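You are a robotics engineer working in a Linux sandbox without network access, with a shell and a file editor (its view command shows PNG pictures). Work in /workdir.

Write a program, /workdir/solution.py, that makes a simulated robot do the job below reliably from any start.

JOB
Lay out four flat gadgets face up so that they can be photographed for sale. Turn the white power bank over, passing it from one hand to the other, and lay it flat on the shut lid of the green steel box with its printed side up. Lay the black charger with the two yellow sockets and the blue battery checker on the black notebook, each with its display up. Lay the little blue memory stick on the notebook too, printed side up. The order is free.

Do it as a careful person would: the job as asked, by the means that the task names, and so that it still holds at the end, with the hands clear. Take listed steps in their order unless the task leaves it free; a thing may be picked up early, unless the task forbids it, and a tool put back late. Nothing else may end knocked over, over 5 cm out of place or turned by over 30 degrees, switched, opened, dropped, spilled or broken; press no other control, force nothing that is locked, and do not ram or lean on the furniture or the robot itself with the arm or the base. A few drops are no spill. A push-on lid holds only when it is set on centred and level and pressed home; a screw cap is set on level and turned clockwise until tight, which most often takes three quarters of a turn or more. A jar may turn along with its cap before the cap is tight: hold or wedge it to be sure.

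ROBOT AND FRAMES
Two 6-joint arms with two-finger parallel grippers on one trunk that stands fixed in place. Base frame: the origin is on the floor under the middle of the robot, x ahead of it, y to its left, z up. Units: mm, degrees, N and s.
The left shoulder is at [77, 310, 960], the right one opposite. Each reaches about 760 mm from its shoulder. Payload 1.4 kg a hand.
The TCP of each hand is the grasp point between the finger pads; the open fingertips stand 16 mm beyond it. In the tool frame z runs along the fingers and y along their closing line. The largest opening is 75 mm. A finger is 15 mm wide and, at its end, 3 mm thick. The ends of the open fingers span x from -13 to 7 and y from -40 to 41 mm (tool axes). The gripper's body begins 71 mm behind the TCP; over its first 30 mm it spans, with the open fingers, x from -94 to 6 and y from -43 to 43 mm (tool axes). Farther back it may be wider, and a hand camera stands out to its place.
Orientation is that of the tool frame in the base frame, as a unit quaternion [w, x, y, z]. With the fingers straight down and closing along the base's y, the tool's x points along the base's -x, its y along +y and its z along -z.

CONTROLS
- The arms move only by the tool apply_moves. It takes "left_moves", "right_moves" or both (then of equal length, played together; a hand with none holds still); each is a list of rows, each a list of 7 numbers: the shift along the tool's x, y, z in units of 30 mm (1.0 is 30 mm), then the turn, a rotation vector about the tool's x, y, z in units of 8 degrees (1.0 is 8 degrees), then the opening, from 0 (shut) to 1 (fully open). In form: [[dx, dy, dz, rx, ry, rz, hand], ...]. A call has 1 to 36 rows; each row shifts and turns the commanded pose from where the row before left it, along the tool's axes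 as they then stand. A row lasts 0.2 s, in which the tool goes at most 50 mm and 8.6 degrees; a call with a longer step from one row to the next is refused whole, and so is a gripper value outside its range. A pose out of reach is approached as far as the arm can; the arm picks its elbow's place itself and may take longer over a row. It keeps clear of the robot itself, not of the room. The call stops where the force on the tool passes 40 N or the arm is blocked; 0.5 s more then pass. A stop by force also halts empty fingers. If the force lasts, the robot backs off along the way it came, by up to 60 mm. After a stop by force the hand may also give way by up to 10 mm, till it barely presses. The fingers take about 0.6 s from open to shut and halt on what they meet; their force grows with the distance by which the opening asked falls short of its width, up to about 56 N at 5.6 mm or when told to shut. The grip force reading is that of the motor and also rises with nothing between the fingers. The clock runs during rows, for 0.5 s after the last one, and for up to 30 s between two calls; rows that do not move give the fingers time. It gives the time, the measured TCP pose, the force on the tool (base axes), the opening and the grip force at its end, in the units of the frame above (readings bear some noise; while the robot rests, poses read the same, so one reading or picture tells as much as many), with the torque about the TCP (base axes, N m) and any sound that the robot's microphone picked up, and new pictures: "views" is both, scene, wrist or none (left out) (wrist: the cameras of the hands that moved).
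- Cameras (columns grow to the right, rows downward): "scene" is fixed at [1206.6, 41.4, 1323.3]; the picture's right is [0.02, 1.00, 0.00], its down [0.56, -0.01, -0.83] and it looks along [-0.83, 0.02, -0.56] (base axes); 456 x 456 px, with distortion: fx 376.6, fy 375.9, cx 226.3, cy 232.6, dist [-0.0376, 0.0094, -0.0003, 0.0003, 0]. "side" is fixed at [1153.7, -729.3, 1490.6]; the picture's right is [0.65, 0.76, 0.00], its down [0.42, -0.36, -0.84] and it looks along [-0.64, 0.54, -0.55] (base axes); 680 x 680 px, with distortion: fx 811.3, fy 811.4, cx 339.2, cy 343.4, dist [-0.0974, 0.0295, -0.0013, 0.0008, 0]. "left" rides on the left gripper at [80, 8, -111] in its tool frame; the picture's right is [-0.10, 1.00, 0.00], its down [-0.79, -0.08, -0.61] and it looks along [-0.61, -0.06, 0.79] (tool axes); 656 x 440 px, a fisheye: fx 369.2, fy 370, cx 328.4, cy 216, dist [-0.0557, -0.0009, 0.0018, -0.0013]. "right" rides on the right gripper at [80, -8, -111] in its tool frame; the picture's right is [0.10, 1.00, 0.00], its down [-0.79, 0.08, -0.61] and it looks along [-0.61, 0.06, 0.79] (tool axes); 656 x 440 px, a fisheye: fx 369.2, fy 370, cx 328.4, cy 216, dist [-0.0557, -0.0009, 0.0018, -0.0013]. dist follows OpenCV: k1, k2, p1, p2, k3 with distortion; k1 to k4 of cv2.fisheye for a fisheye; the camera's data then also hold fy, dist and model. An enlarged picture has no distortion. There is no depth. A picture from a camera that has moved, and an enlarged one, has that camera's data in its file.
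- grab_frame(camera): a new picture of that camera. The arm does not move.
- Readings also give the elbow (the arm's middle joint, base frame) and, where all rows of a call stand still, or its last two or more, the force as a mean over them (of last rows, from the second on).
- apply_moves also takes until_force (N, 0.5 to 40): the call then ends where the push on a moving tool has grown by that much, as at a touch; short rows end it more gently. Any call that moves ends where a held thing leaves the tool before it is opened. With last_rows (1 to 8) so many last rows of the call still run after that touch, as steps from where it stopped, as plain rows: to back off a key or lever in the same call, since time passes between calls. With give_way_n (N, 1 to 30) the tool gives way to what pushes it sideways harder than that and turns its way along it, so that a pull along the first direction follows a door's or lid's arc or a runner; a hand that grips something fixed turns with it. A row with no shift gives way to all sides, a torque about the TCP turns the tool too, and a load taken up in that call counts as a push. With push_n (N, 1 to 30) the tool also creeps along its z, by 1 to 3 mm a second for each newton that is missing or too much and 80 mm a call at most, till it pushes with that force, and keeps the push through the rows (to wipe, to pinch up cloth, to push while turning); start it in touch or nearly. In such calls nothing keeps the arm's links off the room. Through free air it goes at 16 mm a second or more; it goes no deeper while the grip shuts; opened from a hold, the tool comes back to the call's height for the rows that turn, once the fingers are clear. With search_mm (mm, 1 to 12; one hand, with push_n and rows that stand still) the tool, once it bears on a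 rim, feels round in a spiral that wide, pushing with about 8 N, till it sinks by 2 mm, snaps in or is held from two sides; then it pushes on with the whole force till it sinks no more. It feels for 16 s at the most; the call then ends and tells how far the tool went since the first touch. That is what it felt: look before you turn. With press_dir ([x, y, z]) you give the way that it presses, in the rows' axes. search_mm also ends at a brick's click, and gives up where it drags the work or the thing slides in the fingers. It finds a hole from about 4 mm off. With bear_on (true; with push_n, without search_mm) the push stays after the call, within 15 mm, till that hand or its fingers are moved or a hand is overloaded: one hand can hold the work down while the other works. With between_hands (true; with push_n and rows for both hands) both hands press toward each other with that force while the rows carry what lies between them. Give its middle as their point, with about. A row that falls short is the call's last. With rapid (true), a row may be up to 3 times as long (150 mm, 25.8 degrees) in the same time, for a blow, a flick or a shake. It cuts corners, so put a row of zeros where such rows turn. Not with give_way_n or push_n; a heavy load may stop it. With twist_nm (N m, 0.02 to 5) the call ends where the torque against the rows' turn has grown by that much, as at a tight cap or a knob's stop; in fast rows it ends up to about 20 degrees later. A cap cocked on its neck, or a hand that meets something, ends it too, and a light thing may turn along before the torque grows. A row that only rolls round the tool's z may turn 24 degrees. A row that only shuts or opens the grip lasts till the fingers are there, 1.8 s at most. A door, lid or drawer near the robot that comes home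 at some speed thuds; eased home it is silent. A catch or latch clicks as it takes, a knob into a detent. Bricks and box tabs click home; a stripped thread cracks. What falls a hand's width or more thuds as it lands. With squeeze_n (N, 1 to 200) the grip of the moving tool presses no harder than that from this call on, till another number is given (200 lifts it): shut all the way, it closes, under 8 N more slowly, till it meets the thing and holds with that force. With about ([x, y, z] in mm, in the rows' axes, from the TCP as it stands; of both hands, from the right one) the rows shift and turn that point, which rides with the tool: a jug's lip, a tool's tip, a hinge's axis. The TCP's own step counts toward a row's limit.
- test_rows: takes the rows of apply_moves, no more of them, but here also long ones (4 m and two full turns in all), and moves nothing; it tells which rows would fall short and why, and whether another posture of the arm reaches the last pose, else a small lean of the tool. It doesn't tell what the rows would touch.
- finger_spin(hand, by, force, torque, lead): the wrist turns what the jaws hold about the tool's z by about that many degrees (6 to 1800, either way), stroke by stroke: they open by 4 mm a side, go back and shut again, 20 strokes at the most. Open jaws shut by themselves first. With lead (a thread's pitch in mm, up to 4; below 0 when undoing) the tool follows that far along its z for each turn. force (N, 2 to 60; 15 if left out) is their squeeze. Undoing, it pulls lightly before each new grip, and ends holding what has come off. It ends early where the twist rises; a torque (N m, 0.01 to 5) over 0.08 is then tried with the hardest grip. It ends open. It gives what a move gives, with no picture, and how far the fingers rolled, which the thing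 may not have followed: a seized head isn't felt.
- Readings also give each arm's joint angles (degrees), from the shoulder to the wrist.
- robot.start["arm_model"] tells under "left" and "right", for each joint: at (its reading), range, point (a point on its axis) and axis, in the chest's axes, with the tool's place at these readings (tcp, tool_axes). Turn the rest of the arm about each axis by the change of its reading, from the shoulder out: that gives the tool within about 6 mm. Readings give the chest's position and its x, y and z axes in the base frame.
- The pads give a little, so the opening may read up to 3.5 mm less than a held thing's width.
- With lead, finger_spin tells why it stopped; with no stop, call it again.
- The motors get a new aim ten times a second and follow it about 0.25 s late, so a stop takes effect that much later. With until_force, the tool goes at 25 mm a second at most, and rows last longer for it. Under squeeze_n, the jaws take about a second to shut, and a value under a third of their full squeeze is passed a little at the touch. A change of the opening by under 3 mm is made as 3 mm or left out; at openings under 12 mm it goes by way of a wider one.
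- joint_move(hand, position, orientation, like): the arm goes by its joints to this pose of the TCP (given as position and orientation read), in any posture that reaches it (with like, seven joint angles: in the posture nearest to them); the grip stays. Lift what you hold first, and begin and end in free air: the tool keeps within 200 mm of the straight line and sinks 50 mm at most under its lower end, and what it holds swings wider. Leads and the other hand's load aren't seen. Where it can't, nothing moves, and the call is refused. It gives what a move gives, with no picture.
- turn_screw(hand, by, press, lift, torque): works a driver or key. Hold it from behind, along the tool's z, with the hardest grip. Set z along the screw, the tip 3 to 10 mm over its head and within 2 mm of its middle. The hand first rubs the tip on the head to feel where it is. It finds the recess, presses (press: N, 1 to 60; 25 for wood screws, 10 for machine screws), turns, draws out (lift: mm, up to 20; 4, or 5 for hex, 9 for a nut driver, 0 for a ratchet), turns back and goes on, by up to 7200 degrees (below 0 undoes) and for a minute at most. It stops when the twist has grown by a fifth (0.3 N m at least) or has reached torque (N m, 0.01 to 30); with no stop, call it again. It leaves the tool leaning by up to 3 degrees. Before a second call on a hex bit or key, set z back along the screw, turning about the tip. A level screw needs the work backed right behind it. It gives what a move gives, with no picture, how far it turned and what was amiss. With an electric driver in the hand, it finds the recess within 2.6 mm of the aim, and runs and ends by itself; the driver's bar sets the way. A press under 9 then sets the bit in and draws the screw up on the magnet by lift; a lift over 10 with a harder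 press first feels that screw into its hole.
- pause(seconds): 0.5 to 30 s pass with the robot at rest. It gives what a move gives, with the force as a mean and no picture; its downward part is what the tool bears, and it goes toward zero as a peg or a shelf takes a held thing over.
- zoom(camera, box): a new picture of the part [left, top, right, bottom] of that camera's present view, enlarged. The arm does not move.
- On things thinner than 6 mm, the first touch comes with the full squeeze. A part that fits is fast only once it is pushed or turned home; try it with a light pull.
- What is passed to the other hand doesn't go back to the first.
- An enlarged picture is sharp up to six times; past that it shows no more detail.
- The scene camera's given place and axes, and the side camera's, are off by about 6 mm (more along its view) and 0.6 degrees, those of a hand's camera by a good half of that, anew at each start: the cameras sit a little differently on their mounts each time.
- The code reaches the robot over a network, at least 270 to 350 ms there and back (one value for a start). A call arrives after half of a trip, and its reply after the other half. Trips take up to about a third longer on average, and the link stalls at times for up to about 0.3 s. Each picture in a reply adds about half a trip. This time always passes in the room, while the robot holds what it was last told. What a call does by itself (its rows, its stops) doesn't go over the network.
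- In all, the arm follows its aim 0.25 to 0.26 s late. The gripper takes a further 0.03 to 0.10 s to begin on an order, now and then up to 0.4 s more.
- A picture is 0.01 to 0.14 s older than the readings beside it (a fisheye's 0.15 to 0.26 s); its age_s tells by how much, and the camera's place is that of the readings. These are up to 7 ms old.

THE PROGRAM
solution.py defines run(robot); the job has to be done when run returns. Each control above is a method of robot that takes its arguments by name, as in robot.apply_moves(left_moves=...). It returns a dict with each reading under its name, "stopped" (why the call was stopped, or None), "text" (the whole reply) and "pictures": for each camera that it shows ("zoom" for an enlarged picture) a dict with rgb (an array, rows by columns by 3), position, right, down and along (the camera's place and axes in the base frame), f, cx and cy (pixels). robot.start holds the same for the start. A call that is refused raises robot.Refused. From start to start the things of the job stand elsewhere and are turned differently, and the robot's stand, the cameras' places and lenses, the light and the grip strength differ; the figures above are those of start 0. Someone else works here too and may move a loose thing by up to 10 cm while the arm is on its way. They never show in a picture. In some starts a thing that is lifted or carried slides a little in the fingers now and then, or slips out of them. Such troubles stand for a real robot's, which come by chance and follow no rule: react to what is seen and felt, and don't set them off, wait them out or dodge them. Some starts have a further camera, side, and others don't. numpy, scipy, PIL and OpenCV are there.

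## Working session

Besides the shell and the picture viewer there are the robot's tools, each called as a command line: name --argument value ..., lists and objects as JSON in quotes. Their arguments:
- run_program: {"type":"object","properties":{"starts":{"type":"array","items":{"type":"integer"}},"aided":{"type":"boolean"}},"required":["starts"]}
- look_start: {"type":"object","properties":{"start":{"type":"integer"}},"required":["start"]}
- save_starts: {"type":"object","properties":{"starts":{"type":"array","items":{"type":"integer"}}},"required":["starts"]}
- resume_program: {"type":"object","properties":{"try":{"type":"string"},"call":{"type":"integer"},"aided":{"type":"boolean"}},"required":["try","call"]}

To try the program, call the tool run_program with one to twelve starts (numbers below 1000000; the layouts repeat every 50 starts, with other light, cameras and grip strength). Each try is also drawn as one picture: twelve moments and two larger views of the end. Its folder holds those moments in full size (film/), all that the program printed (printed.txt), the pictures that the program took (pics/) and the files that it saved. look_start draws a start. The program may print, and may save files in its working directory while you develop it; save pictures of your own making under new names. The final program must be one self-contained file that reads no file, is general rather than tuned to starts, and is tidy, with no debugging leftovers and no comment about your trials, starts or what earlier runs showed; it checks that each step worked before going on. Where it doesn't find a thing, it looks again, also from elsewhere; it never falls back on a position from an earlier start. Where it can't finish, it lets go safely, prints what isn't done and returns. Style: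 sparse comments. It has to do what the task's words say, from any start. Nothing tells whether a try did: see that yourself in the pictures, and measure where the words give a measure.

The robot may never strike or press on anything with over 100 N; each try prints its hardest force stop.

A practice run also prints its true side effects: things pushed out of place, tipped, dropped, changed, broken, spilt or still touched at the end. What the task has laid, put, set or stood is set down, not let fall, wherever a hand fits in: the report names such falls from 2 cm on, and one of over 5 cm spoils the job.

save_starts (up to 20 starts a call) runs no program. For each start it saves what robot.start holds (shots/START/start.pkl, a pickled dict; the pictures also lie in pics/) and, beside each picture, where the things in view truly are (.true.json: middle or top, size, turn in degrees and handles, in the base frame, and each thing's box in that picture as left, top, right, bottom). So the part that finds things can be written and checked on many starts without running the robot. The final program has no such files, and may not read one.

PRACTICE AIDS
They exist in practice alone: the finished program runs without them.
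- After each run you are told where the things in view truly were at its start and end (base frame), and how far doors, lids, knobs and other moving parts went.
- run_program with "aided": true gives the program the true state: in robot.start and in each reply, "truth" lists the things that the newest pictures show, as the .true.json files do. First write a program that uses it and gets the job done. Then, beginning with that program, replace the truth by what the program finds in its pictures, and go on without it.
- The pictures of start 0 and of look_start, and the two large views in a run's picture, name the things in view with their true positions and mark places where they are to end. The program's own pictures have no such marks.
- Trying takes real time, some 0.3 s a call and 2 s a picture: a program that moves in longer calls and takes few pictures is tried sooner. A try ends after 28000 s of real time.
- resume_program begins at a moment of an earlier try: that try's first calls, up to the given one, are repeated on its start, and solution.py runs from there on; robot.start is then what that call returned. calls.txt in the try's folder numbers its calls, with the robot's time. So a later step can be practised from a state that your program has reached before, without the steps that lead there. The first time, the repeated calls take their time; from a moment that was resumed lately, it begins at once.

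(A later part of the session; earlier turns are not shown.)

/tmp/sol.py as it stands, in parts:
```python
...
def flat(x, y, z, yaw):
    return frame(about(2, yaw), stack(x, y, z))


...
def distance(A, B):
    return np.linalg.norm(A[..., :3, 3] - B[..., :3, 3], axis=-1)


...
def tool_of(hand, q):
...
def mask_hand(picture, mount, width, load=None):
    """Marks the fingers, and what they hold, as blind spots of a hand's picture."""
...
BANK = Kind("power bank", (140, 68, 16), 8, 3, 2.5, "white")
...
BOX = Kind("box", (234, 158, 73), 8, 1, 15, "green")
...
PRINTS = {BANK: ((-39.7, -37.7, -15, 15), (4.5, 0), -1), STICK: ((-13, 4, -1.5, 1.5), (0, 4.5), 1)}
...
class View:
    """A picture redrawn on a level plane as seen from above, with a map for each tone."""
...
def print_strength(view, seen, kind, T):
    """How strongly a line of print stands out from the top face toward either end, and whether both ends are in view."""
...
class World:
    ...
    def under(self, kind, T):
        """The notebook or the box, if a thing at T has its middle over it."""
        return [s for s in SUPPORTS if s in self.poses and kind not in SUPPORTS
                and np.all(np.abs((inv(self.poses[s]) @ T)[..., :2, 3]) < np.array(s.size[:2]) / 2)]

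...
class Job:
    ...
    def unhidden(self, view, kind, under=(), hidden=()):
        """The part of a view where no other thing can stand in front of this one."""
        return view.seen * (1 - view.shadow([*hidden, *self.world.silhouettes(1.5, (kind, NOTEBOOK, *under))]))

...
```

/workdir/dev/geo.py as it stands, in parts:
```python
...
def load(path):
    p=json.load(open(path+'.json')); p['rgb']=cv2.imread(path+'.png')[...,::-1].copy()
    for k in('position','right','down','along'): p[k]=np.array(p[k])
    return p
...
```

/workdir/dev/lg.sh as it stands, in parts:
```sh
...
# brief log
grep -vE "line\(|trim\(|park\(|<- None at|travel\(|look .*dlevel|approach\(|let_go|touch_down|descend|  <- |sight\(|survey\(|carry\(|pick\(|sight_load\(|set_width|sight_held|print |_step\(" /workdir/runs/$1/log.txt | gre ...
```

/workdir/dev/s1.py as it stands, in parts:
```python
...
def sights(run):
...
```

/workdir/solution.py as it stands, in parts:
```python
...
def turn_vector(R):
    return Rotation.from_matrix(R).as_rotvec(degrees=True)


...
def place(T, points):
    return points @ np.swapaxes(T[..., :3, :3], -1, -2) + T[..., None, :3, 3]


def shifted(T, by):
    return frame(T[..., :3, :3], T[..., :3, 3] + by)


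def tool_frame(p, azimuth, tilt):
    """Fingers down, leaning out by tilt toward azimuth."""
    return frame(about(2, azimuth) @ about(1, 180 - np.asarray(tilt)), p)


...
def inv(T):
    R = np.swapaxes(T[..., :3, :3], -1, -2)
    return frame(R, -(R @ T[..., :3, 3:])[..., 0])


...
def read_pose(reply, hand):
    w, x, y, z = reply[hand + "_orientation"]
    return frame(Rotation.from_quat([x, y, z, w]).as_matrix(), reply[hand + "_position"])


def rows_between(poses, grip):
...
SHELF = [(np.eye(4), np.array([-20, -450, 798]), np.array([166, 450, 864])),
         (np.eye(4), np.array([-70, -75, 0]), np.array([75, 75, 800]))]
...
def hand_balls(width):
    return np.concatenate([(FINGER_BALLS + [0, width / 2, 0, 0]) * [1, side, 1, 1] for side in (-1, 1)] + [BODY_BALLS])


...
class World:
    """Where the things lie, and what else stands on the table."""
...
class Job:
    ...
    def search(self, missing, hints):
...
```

resume_program --try "runs/018_start160" --call 207

```text
start 160: the program ran to its end; ended at 333 s after 6 calls; force stops 0; side effects: none; picture: runs/019_start160/film.png
truly, at the start (base frame, mm): power bank middle [379.0, 142.0, 728.0], turned 87.0 degrees; battery box lid middle [369.0, 298.0, 792.0], turned to -0.0 degrees (shut 0.0, open 105.0); black dual charger middle [251.0, -269.0, 736.0], turned 171.0 degrees; notebook middle [485.0, -13.0, 726.0], turned -96.0 degrees; blue battery checker middle [249.0, -127.0, 729.0], turned -90.0 degrees; usb stick middle [378.0, -289.0, 724.0], turned 4.0 degrees; battery box catch middle [370.0, 217.0, 799.0], turned to 0.0 degrees (shut 0.0, open 90.0); dual charger left socket middle [270.0, -242.0, 734.0], slid to -0.0 (shut 0.0, open 0.0); dual charger right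 socket middle [242.0, -238.0, 734.0], slid to -0.0 (shut 0.0, open 0.0); green steel battery box middle [370.0, 294.0, 757.0], turned 0.0 degrees; dual charger store key middle [216.0, -248.0, 753.0], slid to -0.0 (shut 0.0, open 2.0); battery checker socket middle [224.0, -127.0, 729.0], slid to -0.0 (shut 0.0, open 0.0); dual charger start key middle [214.0, -258.0, 753.0], slid to -0.0 (shut 0.0, open 2.0); dual charger current roller middle [211.0, -277.0, 751.0], turned to -0.0 degrees (shut 0.0, open 360.0); purple flight battery middle [551.0, 132.0, 733.0], turned -4.0 degrees; orange flight battery middle [551.0, 198.0, 733.0], turned 1.0 degrees
truly, at the end (base frame, mm): power bank middle [340.0, 137.0, 728.0], turned 87.0 degrees; battery box lid middle [369.0, 298.0, 792.0], turned to -0.0 degrees (shut 0.0, open 105.0); black dual charger middle [428.0, -18.0, 749.0], turned -96.0 degrees; notebook middle [485.0, -13.0, 726.0], turned -96.0 degrees; blue battery checker middle [524.0, 1.0, 742.0], turned -6.0 degrees; usb stick middle [505.0, -72.0, 737.0], turned -6.0 degrees; battery box catch middle [370.0, 217.0, 799.0], turned to 0.0 degrees (shut 0.0, open 90.0); dual charger left socket middle [400.0, -1.0, 747.0], slid to -0.0 (shut 0.0, open 0.0); green steel battery box middle [370.0, 294.0, 757.0], turned 0.0 degrees; dual charger right socket middle [397.0, -29.0, 747.0], slid to -0.0 (shut 0.0, open 0.0); dual charger store key middle [409.0, -55.0, 766.0], slid to -0.0 (shut 0.0, open 2.0); dual charger start key middle [419.0, -56.0, 766.0], slid to -0.0 (shut 0.0, open 2.0); purple flight battery middle [551.0, 132.0, 733.0], turned -4.0 degrees; dual charger current roller middle [438.0, -57.0, 764.0], turned to -0.0 degrees (shut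 0.0, open 360.0); orange flight battery middle [551.0, 198.0, 733.0], turned 1.0 degrees; green flight battery middle [551.0, 262.0, 733.0], turned -2.0 degrees
truly, parts that move: battery box lid turns from 0 (shut) to 105 (open) degrees: -0 at the start, -0 to -0 on the way, -0 at the end; battery box catch turns from 0 (shut) to 90 (open) degrees: 0 at the start, 0 to 0 on the way, 0 at the end; dual charger left socket slides from 0 (shut) to 0 (open) mm: -0 at the start, -0 to -0 on the way, -0 at the end; dual charger right socket slides from 0 (shut) to 0 (open) mm: -0 at the start, -0 to -0 on the way, -0 at the end; dual charger store key slides from 0 (shut) to 2 (open) mm: -0 at the start, -0 to -0 on the way, -0 at the end; battery checker socket slides from 0 (shut) to 0 (open) mm: -0 at the start, -0 to 0.3 on the way, -0 at the end; dual charger start key slides from 0 (shut) to 2 (open) mm: -0 at the start, -0 to -0 on the way, -0 at the end; dual charger current roller turns from 0 (shut) to 360 (open) degrees: -0 at the start, -0 to -0 on the way, -0 at the end
[306.2 151.2 787. ] [170.0, -81.9, 1099.9] [63.2, 58.0, 0.0, 61.7, 49.3, 108.7, 63.7]
(317, 134, 750, -3, -20) [52.3 88.8 13.8 89.1 16.3 53.6] right hand would fall short: row 4, 5, 6 (row 4: the arm can't take that pose from this posture; short by 4.0 mm and 5.0 degrees; no clear posture reaches the last pose from here; it does with the tool turned by [14.0, -1.0, -5.0] degrees about the base axes)
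(317, 134, 750, -3, 20) [ 62.9  63.5  57.6  50.4 -18.2  64.6] every row is in reach
(317, 134, 750, -60, 10) [ 59.9  69.1  46.4  69.6  -8.7 120.3] every row is in reach
(350, 134, 750, -3, -20) [49.7 88.9 13.8 89.8 15.8 51. ] right hand would fall short: row 4, 5, 6 (row 4: the arm can't take that pose from this posture; short by 7.0 mm and 7.0 degrees; no clear posture reaches the last pose from here; it does with the tool turned by [28.0, -1.0, -10.0] degrees about the base axes)
(317, 100, 750, -3, -20) [50.1 88.8 13.8 89.8 15.9 51.4] right hand would fall short: row 5, 6 (row 5: the arm can't take that pose from this posture; short by 3.0 mm and 3.0 degrees; no clear posture reaches the last pose from here; it does with the tool turned by [14.0, -1.0, -5.0] degrees about the base axes)
(270, 60, 750, 0, 0) [57.1 52.4 80.6 47.1 -0.  57.1] every row is in reach
dict_keys(['stopped', 'text', 'every row is in reach', 'pictures'])
```

```bash
cd /workdir/dev; cat > t9.py <<'E'
from h5 import *
for run in sorted(glob.glob('/workdir/runs/01[4-8]*')):
    R=pickle.load(open(run+'/rec.pkl','rb'))
    bad=[r for r in R if r['stack'][-3:-2]==['travel'] or 'travel' in r['stack']]
    d=[(r['n'],r['hand'],distance(tool_of(r['hand'],r['cmd']),tool_of(r['hand'],r['q'])).round(0)) for r in bad if not r['load']]
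    print(run[-12:],[x for x in d if x[2]>16], end=' ')
R=pickle.load(open('/workdir/runs/018_start160/rec.pkl','rb'))
print()
for r in R:
    if 145<r['n']<192 or 221<r['n']<234: print(r['n'],r['hand'],r['stack'][-4:],r['cmd']-r['q'],r['q'],r['rows'])
E
python3 t9.py | cut -c1-2500; sed -n '/^ 1[56][0-9] /p' ../runs/018_start160/log.txt | cut -c1-200| sed -E 's/^ *([0-9]+) +[0-9.]+ +/\1 /' | grep -E "travel|<- None at"
```

```text
014_start103 [] 014_start106 [] 014_start107 [] 014_start108 [] 014_start109 [] 014_start110 [] 014_start111 [] 014_start112 [] 014_start113 [] 014_start114 [] 014_start115 [] 014_start116 [] 015_start117 [] 015_start118 [] 015_start119 [] 015_start120 [] 015_start121 [] 015_start122 [] 015_start124 [] 015_start125 [] 015_start126 [] 015_start127 [] 015_start128 [] 015_start129 [] 016_start150 [] 016_start152 [] 016_start154 [] 016_start157 [] 017_start152 [] 017_start153 [] 017_start155 [] 017_start156 [] 017_start159 [] 018_start151 [] 018_start156 [] 018_start158 [] 018_start160 [(195, 'right', np.float64(34.0)), (232, 'right', np.float64(25.0)), (244, 'right', np.float64(17.0)), (253, 'right', np.float64(28.0)), (275, 'right', np.float64(25.0))] 018_start161 [] 018_start162 [] 018_start163 [] 018_start164 [] 018_start165 [] 018_start166 [] 018_start167 [] 018_start168 [] 
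147 right ['slide', 'approach', 'travel', 'follow'] [ 0.4   0.27  1.1  -0.81  0.17  0.5 ] [ 49.04  59.34  54.39  60.55   9.37 107.95] 16
149 right ['approach', 'go', 'line', 'follow'] [ 0.27  1.07 -0.15 -0.2  -0.19  0.6 ] [ 49.58  63.54  59.26  51.63   9.28 108.37] 7
151 right ['slide', 'touch_down', 'line', 'follow'] [ 0.28  2.89  0.46 -2.85 -0.98  0.48] [ 49.61  65.27  58.23  50.44   9.83 108.46] 10
152 right ['bank_step', 'slide', 'line', 'follow'] [ 1.14  1.36  1.45  1.2  -0.97  0.55] [ 49.77  60.17  68.63  40.71   9.77 109.43] 6
153 right ['bank_step', 'slide', 'line', 'follow'] [ 0.81  1.19  1.9   2.55 -0.79  0.  ] [ 51.06  56.42  76.41  34.91   9.53 110.96] 6
154 right ['bank_step', 'slide', 'line', 'follow'] [ 0.25  1.08  2.02  2.99 -1.19 -0.57] [ 50.92  55.04  79.42  32.91  10.   110.7 ] 4
155 right ['bank_step', 'slide', 'line', 'follow'] [ 0.14  0.93 -0.56  0.2  -0.43 -0.38] [ 50.88  59.96  67.72  46.39   9.25 110.36] 9
156 right ['bank_step', 'slide', 'line', 'follow'] [ 0.08 -0.98  0.02 -0.51  0.01 -0.17] [ 50.93  56.78  65.62  52.2    8.81 110.14] 6
157 right ['survey', 'park', 'travel', 'follow'] [-0.3  -0.25 -0.26 -0.07 -0.01 -0.48] [  3.13 -24.04 122.95  71.75  -1.8    1.95] 16
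166 right ['pick', 'approach', 'travel', 'follow'] [ 0.01  1.02 -0.18  0.26 -0.53  0.41] [ 64.24  56.15  60.57  52.72 -18.54  64.14] 18
168 right ['approach', 'go', 'line', 'follow'] [-0.86  3.2   1.36 -4.14 -0.16 -0.63] [ 63.9   57.36  62.12  49.96 -18.81  63.89] 6
169 right ['go', 'trim', 'line', 'follow'] [-0.59  3.1   0.71 -3.57  0.08 -0.29] [ 63.21  58.03  62.63  48.63 -18.57  63.32] 5
170 right ['go', 'trim', 'line', 'follow'] [-0.57  3.38  0.22 -3.46 -0.09 -0.05] [ 63.2   58.32  62.95  47.85 -18.64  63.27] 5
171 right ['go', 'trim', 'line', 'follow'] [-0.56  3.64 -0.51 -3.11 -0.09  0.14] [ 63.2   58.65  62.72  46.97 -18.77  63.6 ] 5
172 right ['go', 'trim', 'line', 'follow'] [-0.55  3.4  -0.07 -3.02  0.1  -0.18] [ 63.2   58.95  62.15  47.29 -18.67  63.62] 4
174 right ['approach', 'go', 'line', 'follow'] [-0.59  3.01  0.17 -3.11  0.08 -0.22] [ 63.2   59.14  63.12  47.22 -18.69  63.92] 4
175 right ['go', 'trim', 'line', 'follow'] [-0.48  3.05  0.59 -3.93  0.06 -0.52] [ 63.08  59.1   62.11  47.72 -18.67  63.82] 4
176 right ['go', 'trim', 'line', 'follow'] [-0.45  2.88  0.38 -3.44 -0.03 -0.57] [ 63.1   59.04  63.39  47.02 -18.67  63.81] 4
177 right ['go', 'trim', 'line', 'follow'] [-0.44  2.97 -0.16 -3.12 -0.08 -0.32] [ 63.14  59.02  63.34  46.47 -18.75  63.51] 4
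178 right ['go', 'trim', 'line', 'follow'] [-0.49  2.97 -0.31 -2.52 -0.06 -0.08] [ 63.2   59.08  63.01  46.01 -18.67  63.46] 4
180 right ['approach', 'go', 'line', 'follow'] [-0.4   3.06 -0.51 -2.84 -0.08 -0.23] [ 63.15  59.04  63.01  46.41 -18.7   63.46] 4
181 right ['go', 'trim', 'line', 'follow'] [-0.45  2.95  0.45 -3.54 -0.05 -0.01] [ 63.23  59.18  61.97  47.43 -18.75  63.44] 4
182 right ['go', 'trim', 'line', 'follow'] [-0.49  2.77  0.96 -3.57  0.1   0.13] [ 63.25  59.14  62.7   47.45 -18.73  63.7 ] 4
183 right ['go', 'trim', 'line', 'follow'] [-0.33  2.7   0.8  -3.55 -0.05 -0.09] [ 63.07  59.17  62.95  47.14 -18.44  63.65] 4
184 right ['go', 'trim', 'line', 'follow'] [-0.35  2.75  0.21 -3.54 -0.24 -0.32] [ 63.18  59.14  63.54  46.9  -18.87  63.66] 4
186 right ['approach', 'go', 'line', 'follow'] [-0.35  2.85 -0.29 -3.12 -0.14 -0.1 ] [ 63.18  59.07  63.33  46.46 -18.89  63.31] 4
187 right ['go', 'trim', 'line', 'follow'] [-0.39  2.85  0.29 -3.04  0.19  0.27] [ 63.24  59.19  62.35  46.52 -18.78  63.48] 4
188 right ['go', 'trim', 'line', 'follow'] [-0.36  2.76  0.33 -3.4   0.17  0.09] [ 63.19  59.14  63.36  47.26 -18.56  63.73] 4
189 right ['go', 'trim', 'line', 'follow'] [-0.38  2.73  0.2  -3.46 -0.09 -0.56] [ 63.24  59.32  62.44  46.88 -18.79  63.8 ] 4
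190 right ['go', 'trim', 'line', 'follow'] [-0.31  2.75  0.2  -2.96  0.05 -0.28] [ 63.15  59.17  63.48  46.41 -18.74  63.32] 4
222 right ['run', 'recover', 'line', 'follow'] [ 1.7  -1.39  3.6  -1.03 -0.5   2.5 ] [ 63.5   54.69  58.14  56.06 -18.66  63.77] 6
223 right ['run', 'recover', 'travel', 'follow'] [ 1.21 -2.92  1.24  1.91 -1.18  1.18] [  1.36 -21.08 121.6   69.27  -0.01   0.09] 16
232 right ['slide', 'approach', 'travel', 'follow'] [ 1.21  0.22  3.73 -1.9  -0.16  1.73] [ 49.59  54.81  60.42  57.13   9.46 108.19] 16
156 travel(right, <225.0 -300.0 975.0 az-0.0 t-8.0 r0.0>, 75.00)
157 <- None at <224.2 -300.3 976.0 az-0.2 t-8.0 r-0.2> w74.2 F[ 0.1  0.8 -3. ]
165 travel(right, <309.5 134.5 799.9 az-2.7 t-20.0 r0.0>, 75)
166 <- None at <307.4 135.1 799.4 az-2.3 t-19.8 r0.2> w74.2 F[0.5 0.7 2.8]
```

```bash
cd /workdir; sed -n '/^ 19[0-6] /p' runs/018_start160/log.txt | cut -c1-170| sed -E 's/^ *([0-9]+) +[0-9.]+ +/\1 /' | grep -vE "look|settle|sight"; cat src/[a-f]_*.py > solution.py; cat >> solution.py <<'E'

def run(robot):
    np.set_printoptions(precision=1, suppress=True, linewidth=200)
    P = read_pose(robot.start, "right")
    rows = rows_between(np.array([P, shifted(P, [8, 0, -50])]), 1.0)
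    print(P[:3, 3], robot.test_rows(right_moves=rows)["text"][:400])
    for d in (-20, -20, -10, 50):
        r = robot.apply_moves(right_moves=rows_between(np.array([P, shifted(P, [0, 0, d])]), 1.0))
        print(d, r["right_position"], r["right_force"], r["right_torque"], [l for l in r["text"].split("\n") if not l.startswith(("left_", "right_", "chest", "time"))])
E
```

```text
190 line(right, <317.0 134.2 759.0 az-2.7 t-20.0 r0.0>) -> None at <316.8 132.2 762.0 az-2.6 t-19.9 r-0.2> w74.2 F[0.  2.3 0.1]
190 trim(right, <317.0 134.2 759.0 az-2.7 t-20.0 r0.0>, [3.  1.  3.  1.2 1.2 1.2], 4) -> None [ 0.9  2.   2.8 -0.2 -0.1  0.2]
191 <- 0.00 [343.2 132.9 728.0 y-2.7] hand <316.9 132.5 762.1 az-2.6 t-20.0 r-0.3> res [-0.4  0.3 -1.1 -0.2  0.1  0.1]
191 <- <317.0 134.2 738.2 az-2.7 t-20.0 r0.0> 
191 descend(right, <317.0 134.2 738.2 az-2.7 t-20.0 r0.0>)
192 line(right, <317.0 134.2 738.2 az-2.7 t-20.0 r0.0>, 5) -> None at <316.5 133.6 753.0 az-2.6 t-20.2 r0.3> w74.2 F[ 0.  -0.4  1.6]
193 line(right, <317.0 134.2 732.2 az-2.7 t-20.0 r0.0>, 4, <317.0 134.2 738.2 az-2.7 t-20.0 r0.0>) -> None at <317.1 133.3 747.5 az-2.6 t-20.3 r0.4> w74.2
193 <- False at <317.1 133.3 747.5 az-2.6 t-20.3 r0.4> w74.2 F[0.2 0.2 1. ]
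194 line(right, <317.0 134.2 773.2 az-2.7 t-20.0 r0.0>) -> None at <318.6 135.8 789.1 az-2.6 t-20.1 r0.2> w74.2 F[ 2.8  5.5 -1.3]
194 approach(right, power bank, <-26.2 0.0 10.2 az-0.0 t-20.0 r0.0>, 75, (3, 1.00, 3, 1.20, 1.20, 1.20))
194 travel(right, <309.5 134.6 799.9 az-2.7 t-20.0 r0.0>, 75)
195 <- None at <318.6 134.9 823.8 az-2.4 t-20.0 r-0.0> w74.2 F[-0.5 -2.4 -1.4]
196 <- 0.00 [343.2 132.9 728.0 y-2.7] hand <317.3 135.2 822.8 az-2.4 t-19.9 r-0.1> res [-1.5  0.5 -1.8 -0.2  0.2  0.1]
```

resume_program --try "runs/018_start160" --call 167

```text
start 160: the program ran to its end; ended at 268 s after 5 calls; force stops 0; side effects: none; picture: runs/020_start160/film.png
truly, at the start (base frame, mm): power bank middle [379.0, 142.0, 728.0], turned 87.0 degrees; battery box lid middle [369.0, 298.0, 792.0], turned to -0.0 degrees (shut 0.0, open 105.0); black dual charger middle [251.0, -269.0, 736.0], turned 171.0 degrees; notebook middle [485.0, -13.0, 726.0], turned -96.0 degrees; blue battery checker middle [249.0, -127.0, 729.0], turned -90.0 degrees; usb stick middle [378.0, -289.0, 724.0], turned 4.0 degrees; battery box catch middle [370.0, 217.0, 799.0], turned to 0.0 degrees (shut 0.0, open 90.0); dual charger left socket middle [270.0, -242.0, 734.0], slid to -0.0 (shut 0.0, open 0.0); dual charger right socket middle [242.0, -238.0, 734.0], slid to -0.0 (shut 0.0, open 0.0); green steel battery box middle [370.0, 294.0, 757.0], turned 0.0 degrees; dual charger store key middle [216.0, -248.0, 753.0], slid to -0.0 (shut 0.0, open 2.0); battery checker socket middle [224.0, -127.0, 729.0], slid to -0.0 (shut 0.0, open 0.0); dual charger start key middle [214.0, -258.0, 753.0], slid to -0.0 (shut 0.0, open 2.0); dual charger current roller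 middle [211.0, -277.0, 751.0], turned to -0.0 degrees (shut 0.0, open 360.0); purple flight battery middle [551.0, 132.0, 733.0], turned -4.0 degrees; orange flight battery middle [551.0, 198.0, 733.0], turned 1.0 degrees
truly, at the end (base frame, mm): power bank middle [340.0, 137.0, 728.0], turned 87.0 degrees; battery box lid middle [369.0, 298.0, 792.0], turned to -0.0 degrees (shut 0.0, open 105.0); black dual charger middle [428.0, -18.0, 749.0], turned -96.0 degrees; notebook middle [485.0, -13.0, 726.0], turned -96.0 degrees; blue battery checker middle [524.0, 1.0, 742.0], turned -6.0 degrees; usb stick middle [505.0, -72.0, 737.0], turned -6.0 degrees; battery box catch middle [370.0, 217.0, 799.0], turned to 0.0 degrees (shut 0.0, open 90.0); dual charger left socket middle [400.0, -1.0, 747.0], slid to -0.0 (shut 0.0, open 0.0); green steel battery box middle [370.0, 294.0, 757.0], turned 0.0 degrees; dual charger right socket middle [397.0, -29.0, 747.0], slid to -0.0 (shut 0.0, open 0.0); dual charger store key middle [409.0, -55.0, 766.0], slid to -0.0 (shut 0.0, open 2.0); dual charger start key middle [419.0, -56.0, 766.0], slid to -0.0 (shut 0.0, open 2.0); dual charger current roller middle [438.0, -57.0, 764.0], turned to -0.0 degrees (shut 0.0, open 360.0); purple flight battery middle [551.0, 132.0, 733.0], turned -4.0 degrees; orange flight battery middle [551.0, 198.0, 733.0], turned 1.0 degrees; battery checker socket middle [521.0, -24.0, 742.0], slid to -0.0 (shut 0.0, open 0.0)
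truly, parts that move: battery box lid turns from 0 (shut) to 105 (open) degrees: -0 at the start, -0 to -0 on the way, -0 at the end; battery box catch turns from 0 (shut) to 90 (open) degrees: 0 at the start, 0 to 0 on the way, 0 at the end; dual charger left socket slides from 0 (shut) to 0 (open) mm: -0 at the start, -0 to -0 on the way, -0 at the end; dual charger right socket slides from 0 (shut) to 0 (open) mm: -0 at the start, -0 to -0 on the way, -0 at the end; dual charger store key slides from 0 (shut) to 2 (open) mm: -0 at the start, -0 to -0 on the way, -0 at the end; battery checker socket slides from 0 (shut) to 0 (open) mm: -0 at the start, -0 to 0.3 on the way, -0 at the end; dual charger start key slides from 0 (shut) to 2 (open) mm: -0 at the start, -0 to -0 on the way, -0 at the end; dual charger current roller turns from 0 (shut) to 360 (open) degrees: -0 at the start, -0 to -0 on the way, -0 at the end
[295.9 153.4 807.1] right hand would fall short: row 1, 2 (row 1: the arm would meet the robot's body; short by 11.0 mm and 0.0 degrees; another posture of the arm reaches the last pose)
-20 [294.7, 151.6, 794.4] [-1.3, -2.2, 1.6] [-0.04, 0.08, 0.04] ["right hand out of reach, approached as far as the arm can: row 1 (row 1: the arm would meet the robot's body; short by 7.0 mm and 0.0 degrees)", "right joints allow a turn about the tool's z of: [50.0, -50.0]"]
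-20 [294.8, 151.6, 794.4] [-0.5, -0.6, 1.4] [-0.02, 0.07, 0.04] ["right hand out of reach, approached as far as the arm can: row 1 (row 1: the arm would meet the robot's body; short by 21.0 mm and 0.0 degrees)", "right joints allow a turn about the tool's z of: [50.0, -50.0]"]
-10 [294.8, 151.5, 794.3] [-0.9, -0.6, 1.0] [-0.05, 0.08, 0.01] ["right hand out of reach, approached as far as the arm can: row 1 (row 1: the arm would meet the robot's body; short by 11.0 mm and 0.0 degrees)", "right joints allow a turn about the tool's z of: [50.0, -50.0]"]
50 [292.3, 145.1, 827.4] [0.9, 0.4, -2.8] [0.08, 0.01, 0.02] ["right joints allow a turn about the tool's z of: [50.0, 0.0]"]
```

```bash
cd /workdir; cat src/[a-f]_*.py > solution.py; cat >> solution.py <<'E'

def run(robot):
    import re
    np.set_printoptions(precision=1, suppress=True, linewidth=200)
    P = read_pose(robot.start, "right"); w = World(); out = []
    for y, z in ((-50, 745), (-300, 745), (130, 745), (-150, 790)):
        for az, t in ((0, 0), (0, 20), (0, 40), (-50, 15), (50, 15), (90, 0), (0, -20)):
            poses = np.array([P] + [tool_frame(np.array([x, y, z]), az, t) for x in 375 - 6 * np.arange(34)])
            steps = inv(poses[:-1]) @ poses[1:]
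            rows = np.c_[steps[:, :3, 3] / 30, turn_vector(steps[:, :3, :3]) / 8, np.ones(len(steps))].tolist()
            text = robot.test_rows(right_moves=rows)["text"]
            m = re.search(r"\(row (\d+): ([^;]*); short by (\S+) mm", text)
            if m and "body" in m[2]:
                T = shifted(poses[int(m[1])], [float(m[3]), 0, 0]); B = hand_balls(75); p = place(T, B[:, :3]); low, high = SHELF[0][1:]
                beyond = np.abs(p - (low + high) / 2) - (high - low) / 2
                g = np.linalg.norm(np.maximum(beyond, 0), axis=-1) - B[:, 3]
                print(y, z, az, t, "x", T[0, 3].round(), "gap", g.min().round(), B[g.argmin()], "z", p[g.argmin(), 2].round())
            elif m: print(y, z, az, t, "other", m[1], m[2][-25:])
E
```

```text
(no output)
```

resume_program --try "runs/018_start160" --call 2

```text
start 160: the program ran to its end; ended at 15 s after 28 calls; force stops 0; side effects: none; picture: runs/021_start160/film.png
truly, at the start (base frame, mm): power bank middle [379.0, 142.0, 728.0], turned 87.0 degrees; battery box lid middle [369.0, 298.0, 792.0], turned to -0.0 degrees (shut 0.0, open 105.0); black dual charger middle [251.0, -269.0, 736.0], turned 171.0 degrees; notebook middle [485.0, -13.0, 726.0], turned -96.0 degrees; blue battery checker middle [249.0, -127.0, 729.0], turned -90.0 degrees; usb stick middle [378.0, -289.0, 724.0], turned 4.0 degrees; battery box catch middle [370.0, 217.0, 799.0], turned to 0.0 degrees (shut 0.0, open 90.0); dual charger left socket middle [270.0, -242.0, 734.0], slid to -0.0 (shut 0.0, open 0.0); dual charger right socket middle [242.0, -238.0, 734.0], slid to -0.0 (shut 0.0, open 0.0); green steel battery box middle [370.0, 294.0, 757.0], turned 0.0 degrees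; dual charger store key middle [216.0, -248.0, 753.0], slid to -0.0 (shut 0.0, open 2.0); battery checker socket middle [224.0, -127.0, 729.0], slid to -0.0 (shut 0.0, open 0.0); dual charger start key middle [214.0, -258.0, 753.0], slid to -0.0 (shut 0.0, open 2.0); dual charger current roller middle [211.0, -277.0, 751.0], turned to -0.0 degrees (shut 0.0, open 360.0); purple flight battery middle [551.0, 132.0, 733.0], turned -4.0 degrees; orange flight battery middle [551.0, 198.0, 733.0], turned 1.0 degrees
truly, at the end (base frame, mm): power bank middle [379.0, 142.0, 728.0], turned 87.0 degrees; battery box lid middle [369.0, 298.0, 792.0], turned to -0.0 degrees (shut 0.0, open 105.0); black dual charger middle [251.0, -269.0, 736.0], turned 171.0 degrees; notebook middle [485.0, -13.0, 726.0], turned -96.0 degrees; blue battery checker middle [249.0, -127.0, 729.0], turned -90.0 degrees; usb stick middle [378.0, -289.0, 724.0], turned 4.0 degrees; dual charger current roller middle [211.0, -277.0, 751.0], turned to -0.0 degrees (shut 0.0, open 360.0); dual charger start key middle [214.0, -258.0, 753.0], slid to -0.0 (shut 0.0, open 2.0); dual charger store key middle [216.0, -248.0, 753.0], slid to -0.0 (shut 0.0, open 2.0); battery box catch middle [370.0, 217.0, 799.0], turned to 0.0 degrees (shut 0.0, open 90.0); dual charger right socket middle [242.0, -238.0, 734.0], slid to -0.0 (shut 0.0, open 0.0); dual charger left socket middle [270.0, -242.0, 734.0], slid to -0.0 (shut 0.0, open 0.0); green steel battery box middle [370.0, 294.0, 757.0], turned 0.0 degrees; battery checker socket middle [224.0, -127.0, 729.0], slid to -0.0 (shut 0.0, open 0.0); kitchen scale middle [330.0, -500.0, 729.0], turned -90.0 degrees; kitchen scale tare button middle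 [244.0, -555.0, 739.0], slid to -0.0 (shut 0.0, open 2.0)
truly, parts that move: battery box lid turns from 0 (shut) to 105 (open) degrees: -0 at the start, -0 to -0 on the way, -0 at the end; battery box catch turns from 0 (shut) to 90 (open) degrees: 0 at the start, 0 to 0 on the way, 0 at the end; dual charger left socket slides from 0 (shut) to 0 (open) mm: -0 at the start, -0 to -0 on the way, -0 at the end; dual charger right socket slides from 0 (shut) to 0 (open) mm: -0 at the start, -0 to -0 on the way, -0 at the end; dual charger store key slides from 0 (shut) to 2 (open) mm: -0 at the start, -0 to -0 on the way, -0 at the end; battery checker socket slides from 0 (shut) to 0 (open) mm: -0 at the start, -0 to -0 on the way, -0 at the end; dual charger start key slides from 0 (shut) to 2 (open) mm: -0 at the start, -0 to -0 on the way, -0 at the end; dual charger current roller turns from 0 (shut) to 360 (open) degrees: -0 at the start, -0 to -0 on the way, -0 at the end
-50 745 0 0 x 260.0 gap -14.0 [  80.    0. -111.   28.] z 856.0
-50 745 0 20 x 304.0 gap -3.0 [  80.    0. -111.   28.] z 822.0
-50 745 0 40 x 319.0 gap 0.0 [  80.    0. -111.   28.] z 779.0
-50 745 -50 15 x 264.0 gap 2.0 [  80.    0. -111.   28.] z 832.0
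-50 745 50 15 x 250.0 gap -12.0 [  80.    0. -111.   28.] z 832.0
-50 745 90 0 x 230.0 gap -0.0 [-30.   51.5 -58.   13. ] z 803.0
-300 745 0 0 x 260.0 gap -14.0 [  80.    0. -111.   28.] z 856.0
-300 745 0 20 x 302.0 gap -5.0 [  80.    0. -111.   28.] z 822.0
-300 745 0 40 x 317.0 gap -1.0 [  80.    0. -111.   28.] z 779.0
-300 745 -50 15 x 264.0 gap 2.0 [  80.    0. -111.   28.] z 832.0
-300 745 50 15 x 248.0 gap -14.0 [  80.    0. -111.   28.] z 832.0
-300 745 90 0 x 230.0 gap -0.0 [-30.   51.5 -58.   13. ] z 803.0
130 745 0 0 other 1 at pose from this posture
130 745 0 20 x 304.0 gap -3.0 [  80.    0. -111.   28.] z 822.0
130 745 0 40 x 321.0 gap 2.0 [  80.    0. -111.   28.] z 779.0
130 745 -50 15 other 1 at pose from this posture
130 745 50 15 x 249.0 gap -13.0 [  80.    0. -111.   28.] z 832.0
130 745 90 0 other 1 at pose from this posture
130 745 0 -20 other 1 nd (1 is at the shoulder)
-150 790 0 20 x 196.0 gap -25.0 [  80.    0. -111.   28.] z 867.0
-150 790 0 40 x 323.0 gap -4.0 [  80.    0. -111.   28.] z 824.0
-150 790 -50 15 x 226.0 gap -15.0 [  80.    0. -111.   28.] z 877.0
-150 790 50 15 x 227.0 gap -15.0 [  80.    0. -111.   28.] z 877.0
-150 790 90 0 x 230.0 gap -0.0 [-30.   51.5 -58.   13. ] z 848.0
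```

```bash
cd /workdir/dev; cat > t10.py <<'E'
from t7 import *
H2=H+[dict(s,name=run.split('/')[-1],kind=s['kind'].name) for run in sorted(glob.glob('/workdir/runs/018*')) for s in sights(run)]
for k in PRINTS:
    out=[]
    for s in H2:
        if s['kind']!=k.name or s['fit']<0.55: continue
        v=View(s['pic'],s['camera'],s['exp'][:2,3]-90,s['exp'][:2,3]+90,0.5)
        p,inv_=print_strength(v,v.seen,k,s['got']); out.append((p,inv_,s['close'],s['name'][1:3]+'/'+s['name'][-3:]+':%d'%s['n']))
    for close in (False,True):
        o=sorted(x for x in out if x[2]==close)
        print(k.name,close,len(o),'in view',sum(x[1] for x in o))
        print(' '.join('%s=%.3f%s'%(x[3],x[0],'' if x[1] else '?') for x in (o[-26:] if k is BANK else o[:8])))
E
python3 t10.py
```

```text
power bank False 135 in view 135
14/107:92=0.057 14/108:95=0.060 15/127:92=0.066 17/159:161=0.070 15/128:89=0.071 17/155:158=0.071 14/110:110=0.078 18/158:118=0.088 17/155:176=0.091 16/150:154=0.101 14/114:88=0.104 16/152:106=0.104 17/153:178=0.106 17/153:195=0.108 16/157:153=0.112 15/125:91=0.135 16/154:160=0.136 17/155:194=0.140 16/152:165=0.153 18/156:155=0.165 16/152:246=0.166 17/152:163=0.174 16/152:226=0.178 15/121:154=0.183 16/154:178=0.194 15/121:136=0.244
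power bank True 153 in view 113
15/117:117=0.090 16/152:108=0.090? 18/164:91=0.091 14/110:131=0.093 17/153:180=0.099? 17/153:197=0.103? 16/150:93=0.104 18/166:95=0.104? 17/155:197=0.110? 18/160:150=0.117? 18/160:95=0.128? 18/160:259=0.129 15/124:132=0.133 17/152:167=0.137? 18/161:148=0.140 17/152:165=0.146? 14/111:131=0.148 17/155:178=0.150? 14/106:115=0.155 16/152:251=0.160 15/119:90=0.168 16/152:249=0.173 17/155:160=0.174 18/156:161=0.214 16/152:228=0.223 15/121:156=0.238
memory stick False 78 in view 78
17/156:93=0.359 17/156:765=0.381 14/107:14=0.394 17/156:144=0.394 17/156:275=0.395 17/156:680=0.396 17/156:469=0.399 17/156:306=0.400
memory stick True 85 in view 85
18/161:16=0.217 18/163:16=0.244 14/113:16=0.262 14/103:16=0.316 17/156:394=0.320 17/156:253=0.324 17/156:284=0.326 15/125:16=0.327
```

```bash
cd /workdir/dev; cat > t10.py <<'E'
from t7 import *
out=[]
for run in sorted(glob.glob('/workdir/runs/01[4-8]*')):
    rec=pickle.load(open(run+'/rec.pkl','rb')); d=pickle.load(open(run+'/looks.pkl','rb')); log=open(run+'/log.txt').read()
    B=flat(*map(float,re.search(r'box\[(\S+) (\S+) (\S+) y(\S+)\]',log).groups()))
    for s in sights(run):
        if s['kind'] is not BANK or s['fit']<0.55 or s['close']: continue
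        r=[r for r in rec if r['n']<=s['n']][-1]
        pic=mask_hand(s['pic'],d['arms'][r['hand']][0],r['w'])
        v=View(pic,s['camera'],s['exp'][:2,3]-90,s['exp'][:2,3]+90,0.5); j=Job.__new__(Job); j.world=World(); j.world.poses={BOX:B}
        seen=j.unhidden(v,BANK,j.world.under(BANK,s['got']))
        p,inv_=print_strength(v,seen,BANK,s['got']); out.append((p,inv_,r['w'],run[-11:-9]+'/'+run[-3:]+':%d'%s['n']))
o=sorted(out); print(len(o),sum(x[1] for x in o)); print(' '.join('%s=%.3f%s(%d)'%(x[3],x[0],'' if x[1] else '?',x[2]) for x in o[-36:]))
E
python3 t10.py
```

```text
135 124
14/112:187=0.004(34) 16/157:92=0.004(34) 18/151:110=0.004(75) 16/152:106=0.004(34) 14/110:110=0.004?(34) 15/124:148=0.004(75) 14/106:112=0.004?(34) 14/111:129=0.005(34) 14/110:147=0.005?(34) 16/152:125=0.005(74) 14/115:117=0.005?(34) 15/124:130=0.006(34) 14/107:111=0.006(74) 15/124:112=0.006(33) 14/113:113=0.006(74) 14/115:136=0.006(74) 15/119:129=0.006(34) 17/153:213=0.043(74) 17/153:162=0.052(74) 17/159:161=0.070(75) 17/155:158=0.071(33) 17/155:176=0.091(34) 16/150:154=0.101(75) 17/153:178=0.106(33) 17/153:195=0.108(33) 16/157:153=0.112(75) 16/154:160=0.136(74) 17/155:194=0.140(74) 16/152:165=0.153(75) 18/156:155=0.165(74) 16/152:246=0.166(74) 17/152:163=0.174(75) 16/152:226=0.178(34) 15/121:154=0.183(75) 16/154:178=0.194(74) 15/121:136=0.239(34)
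```

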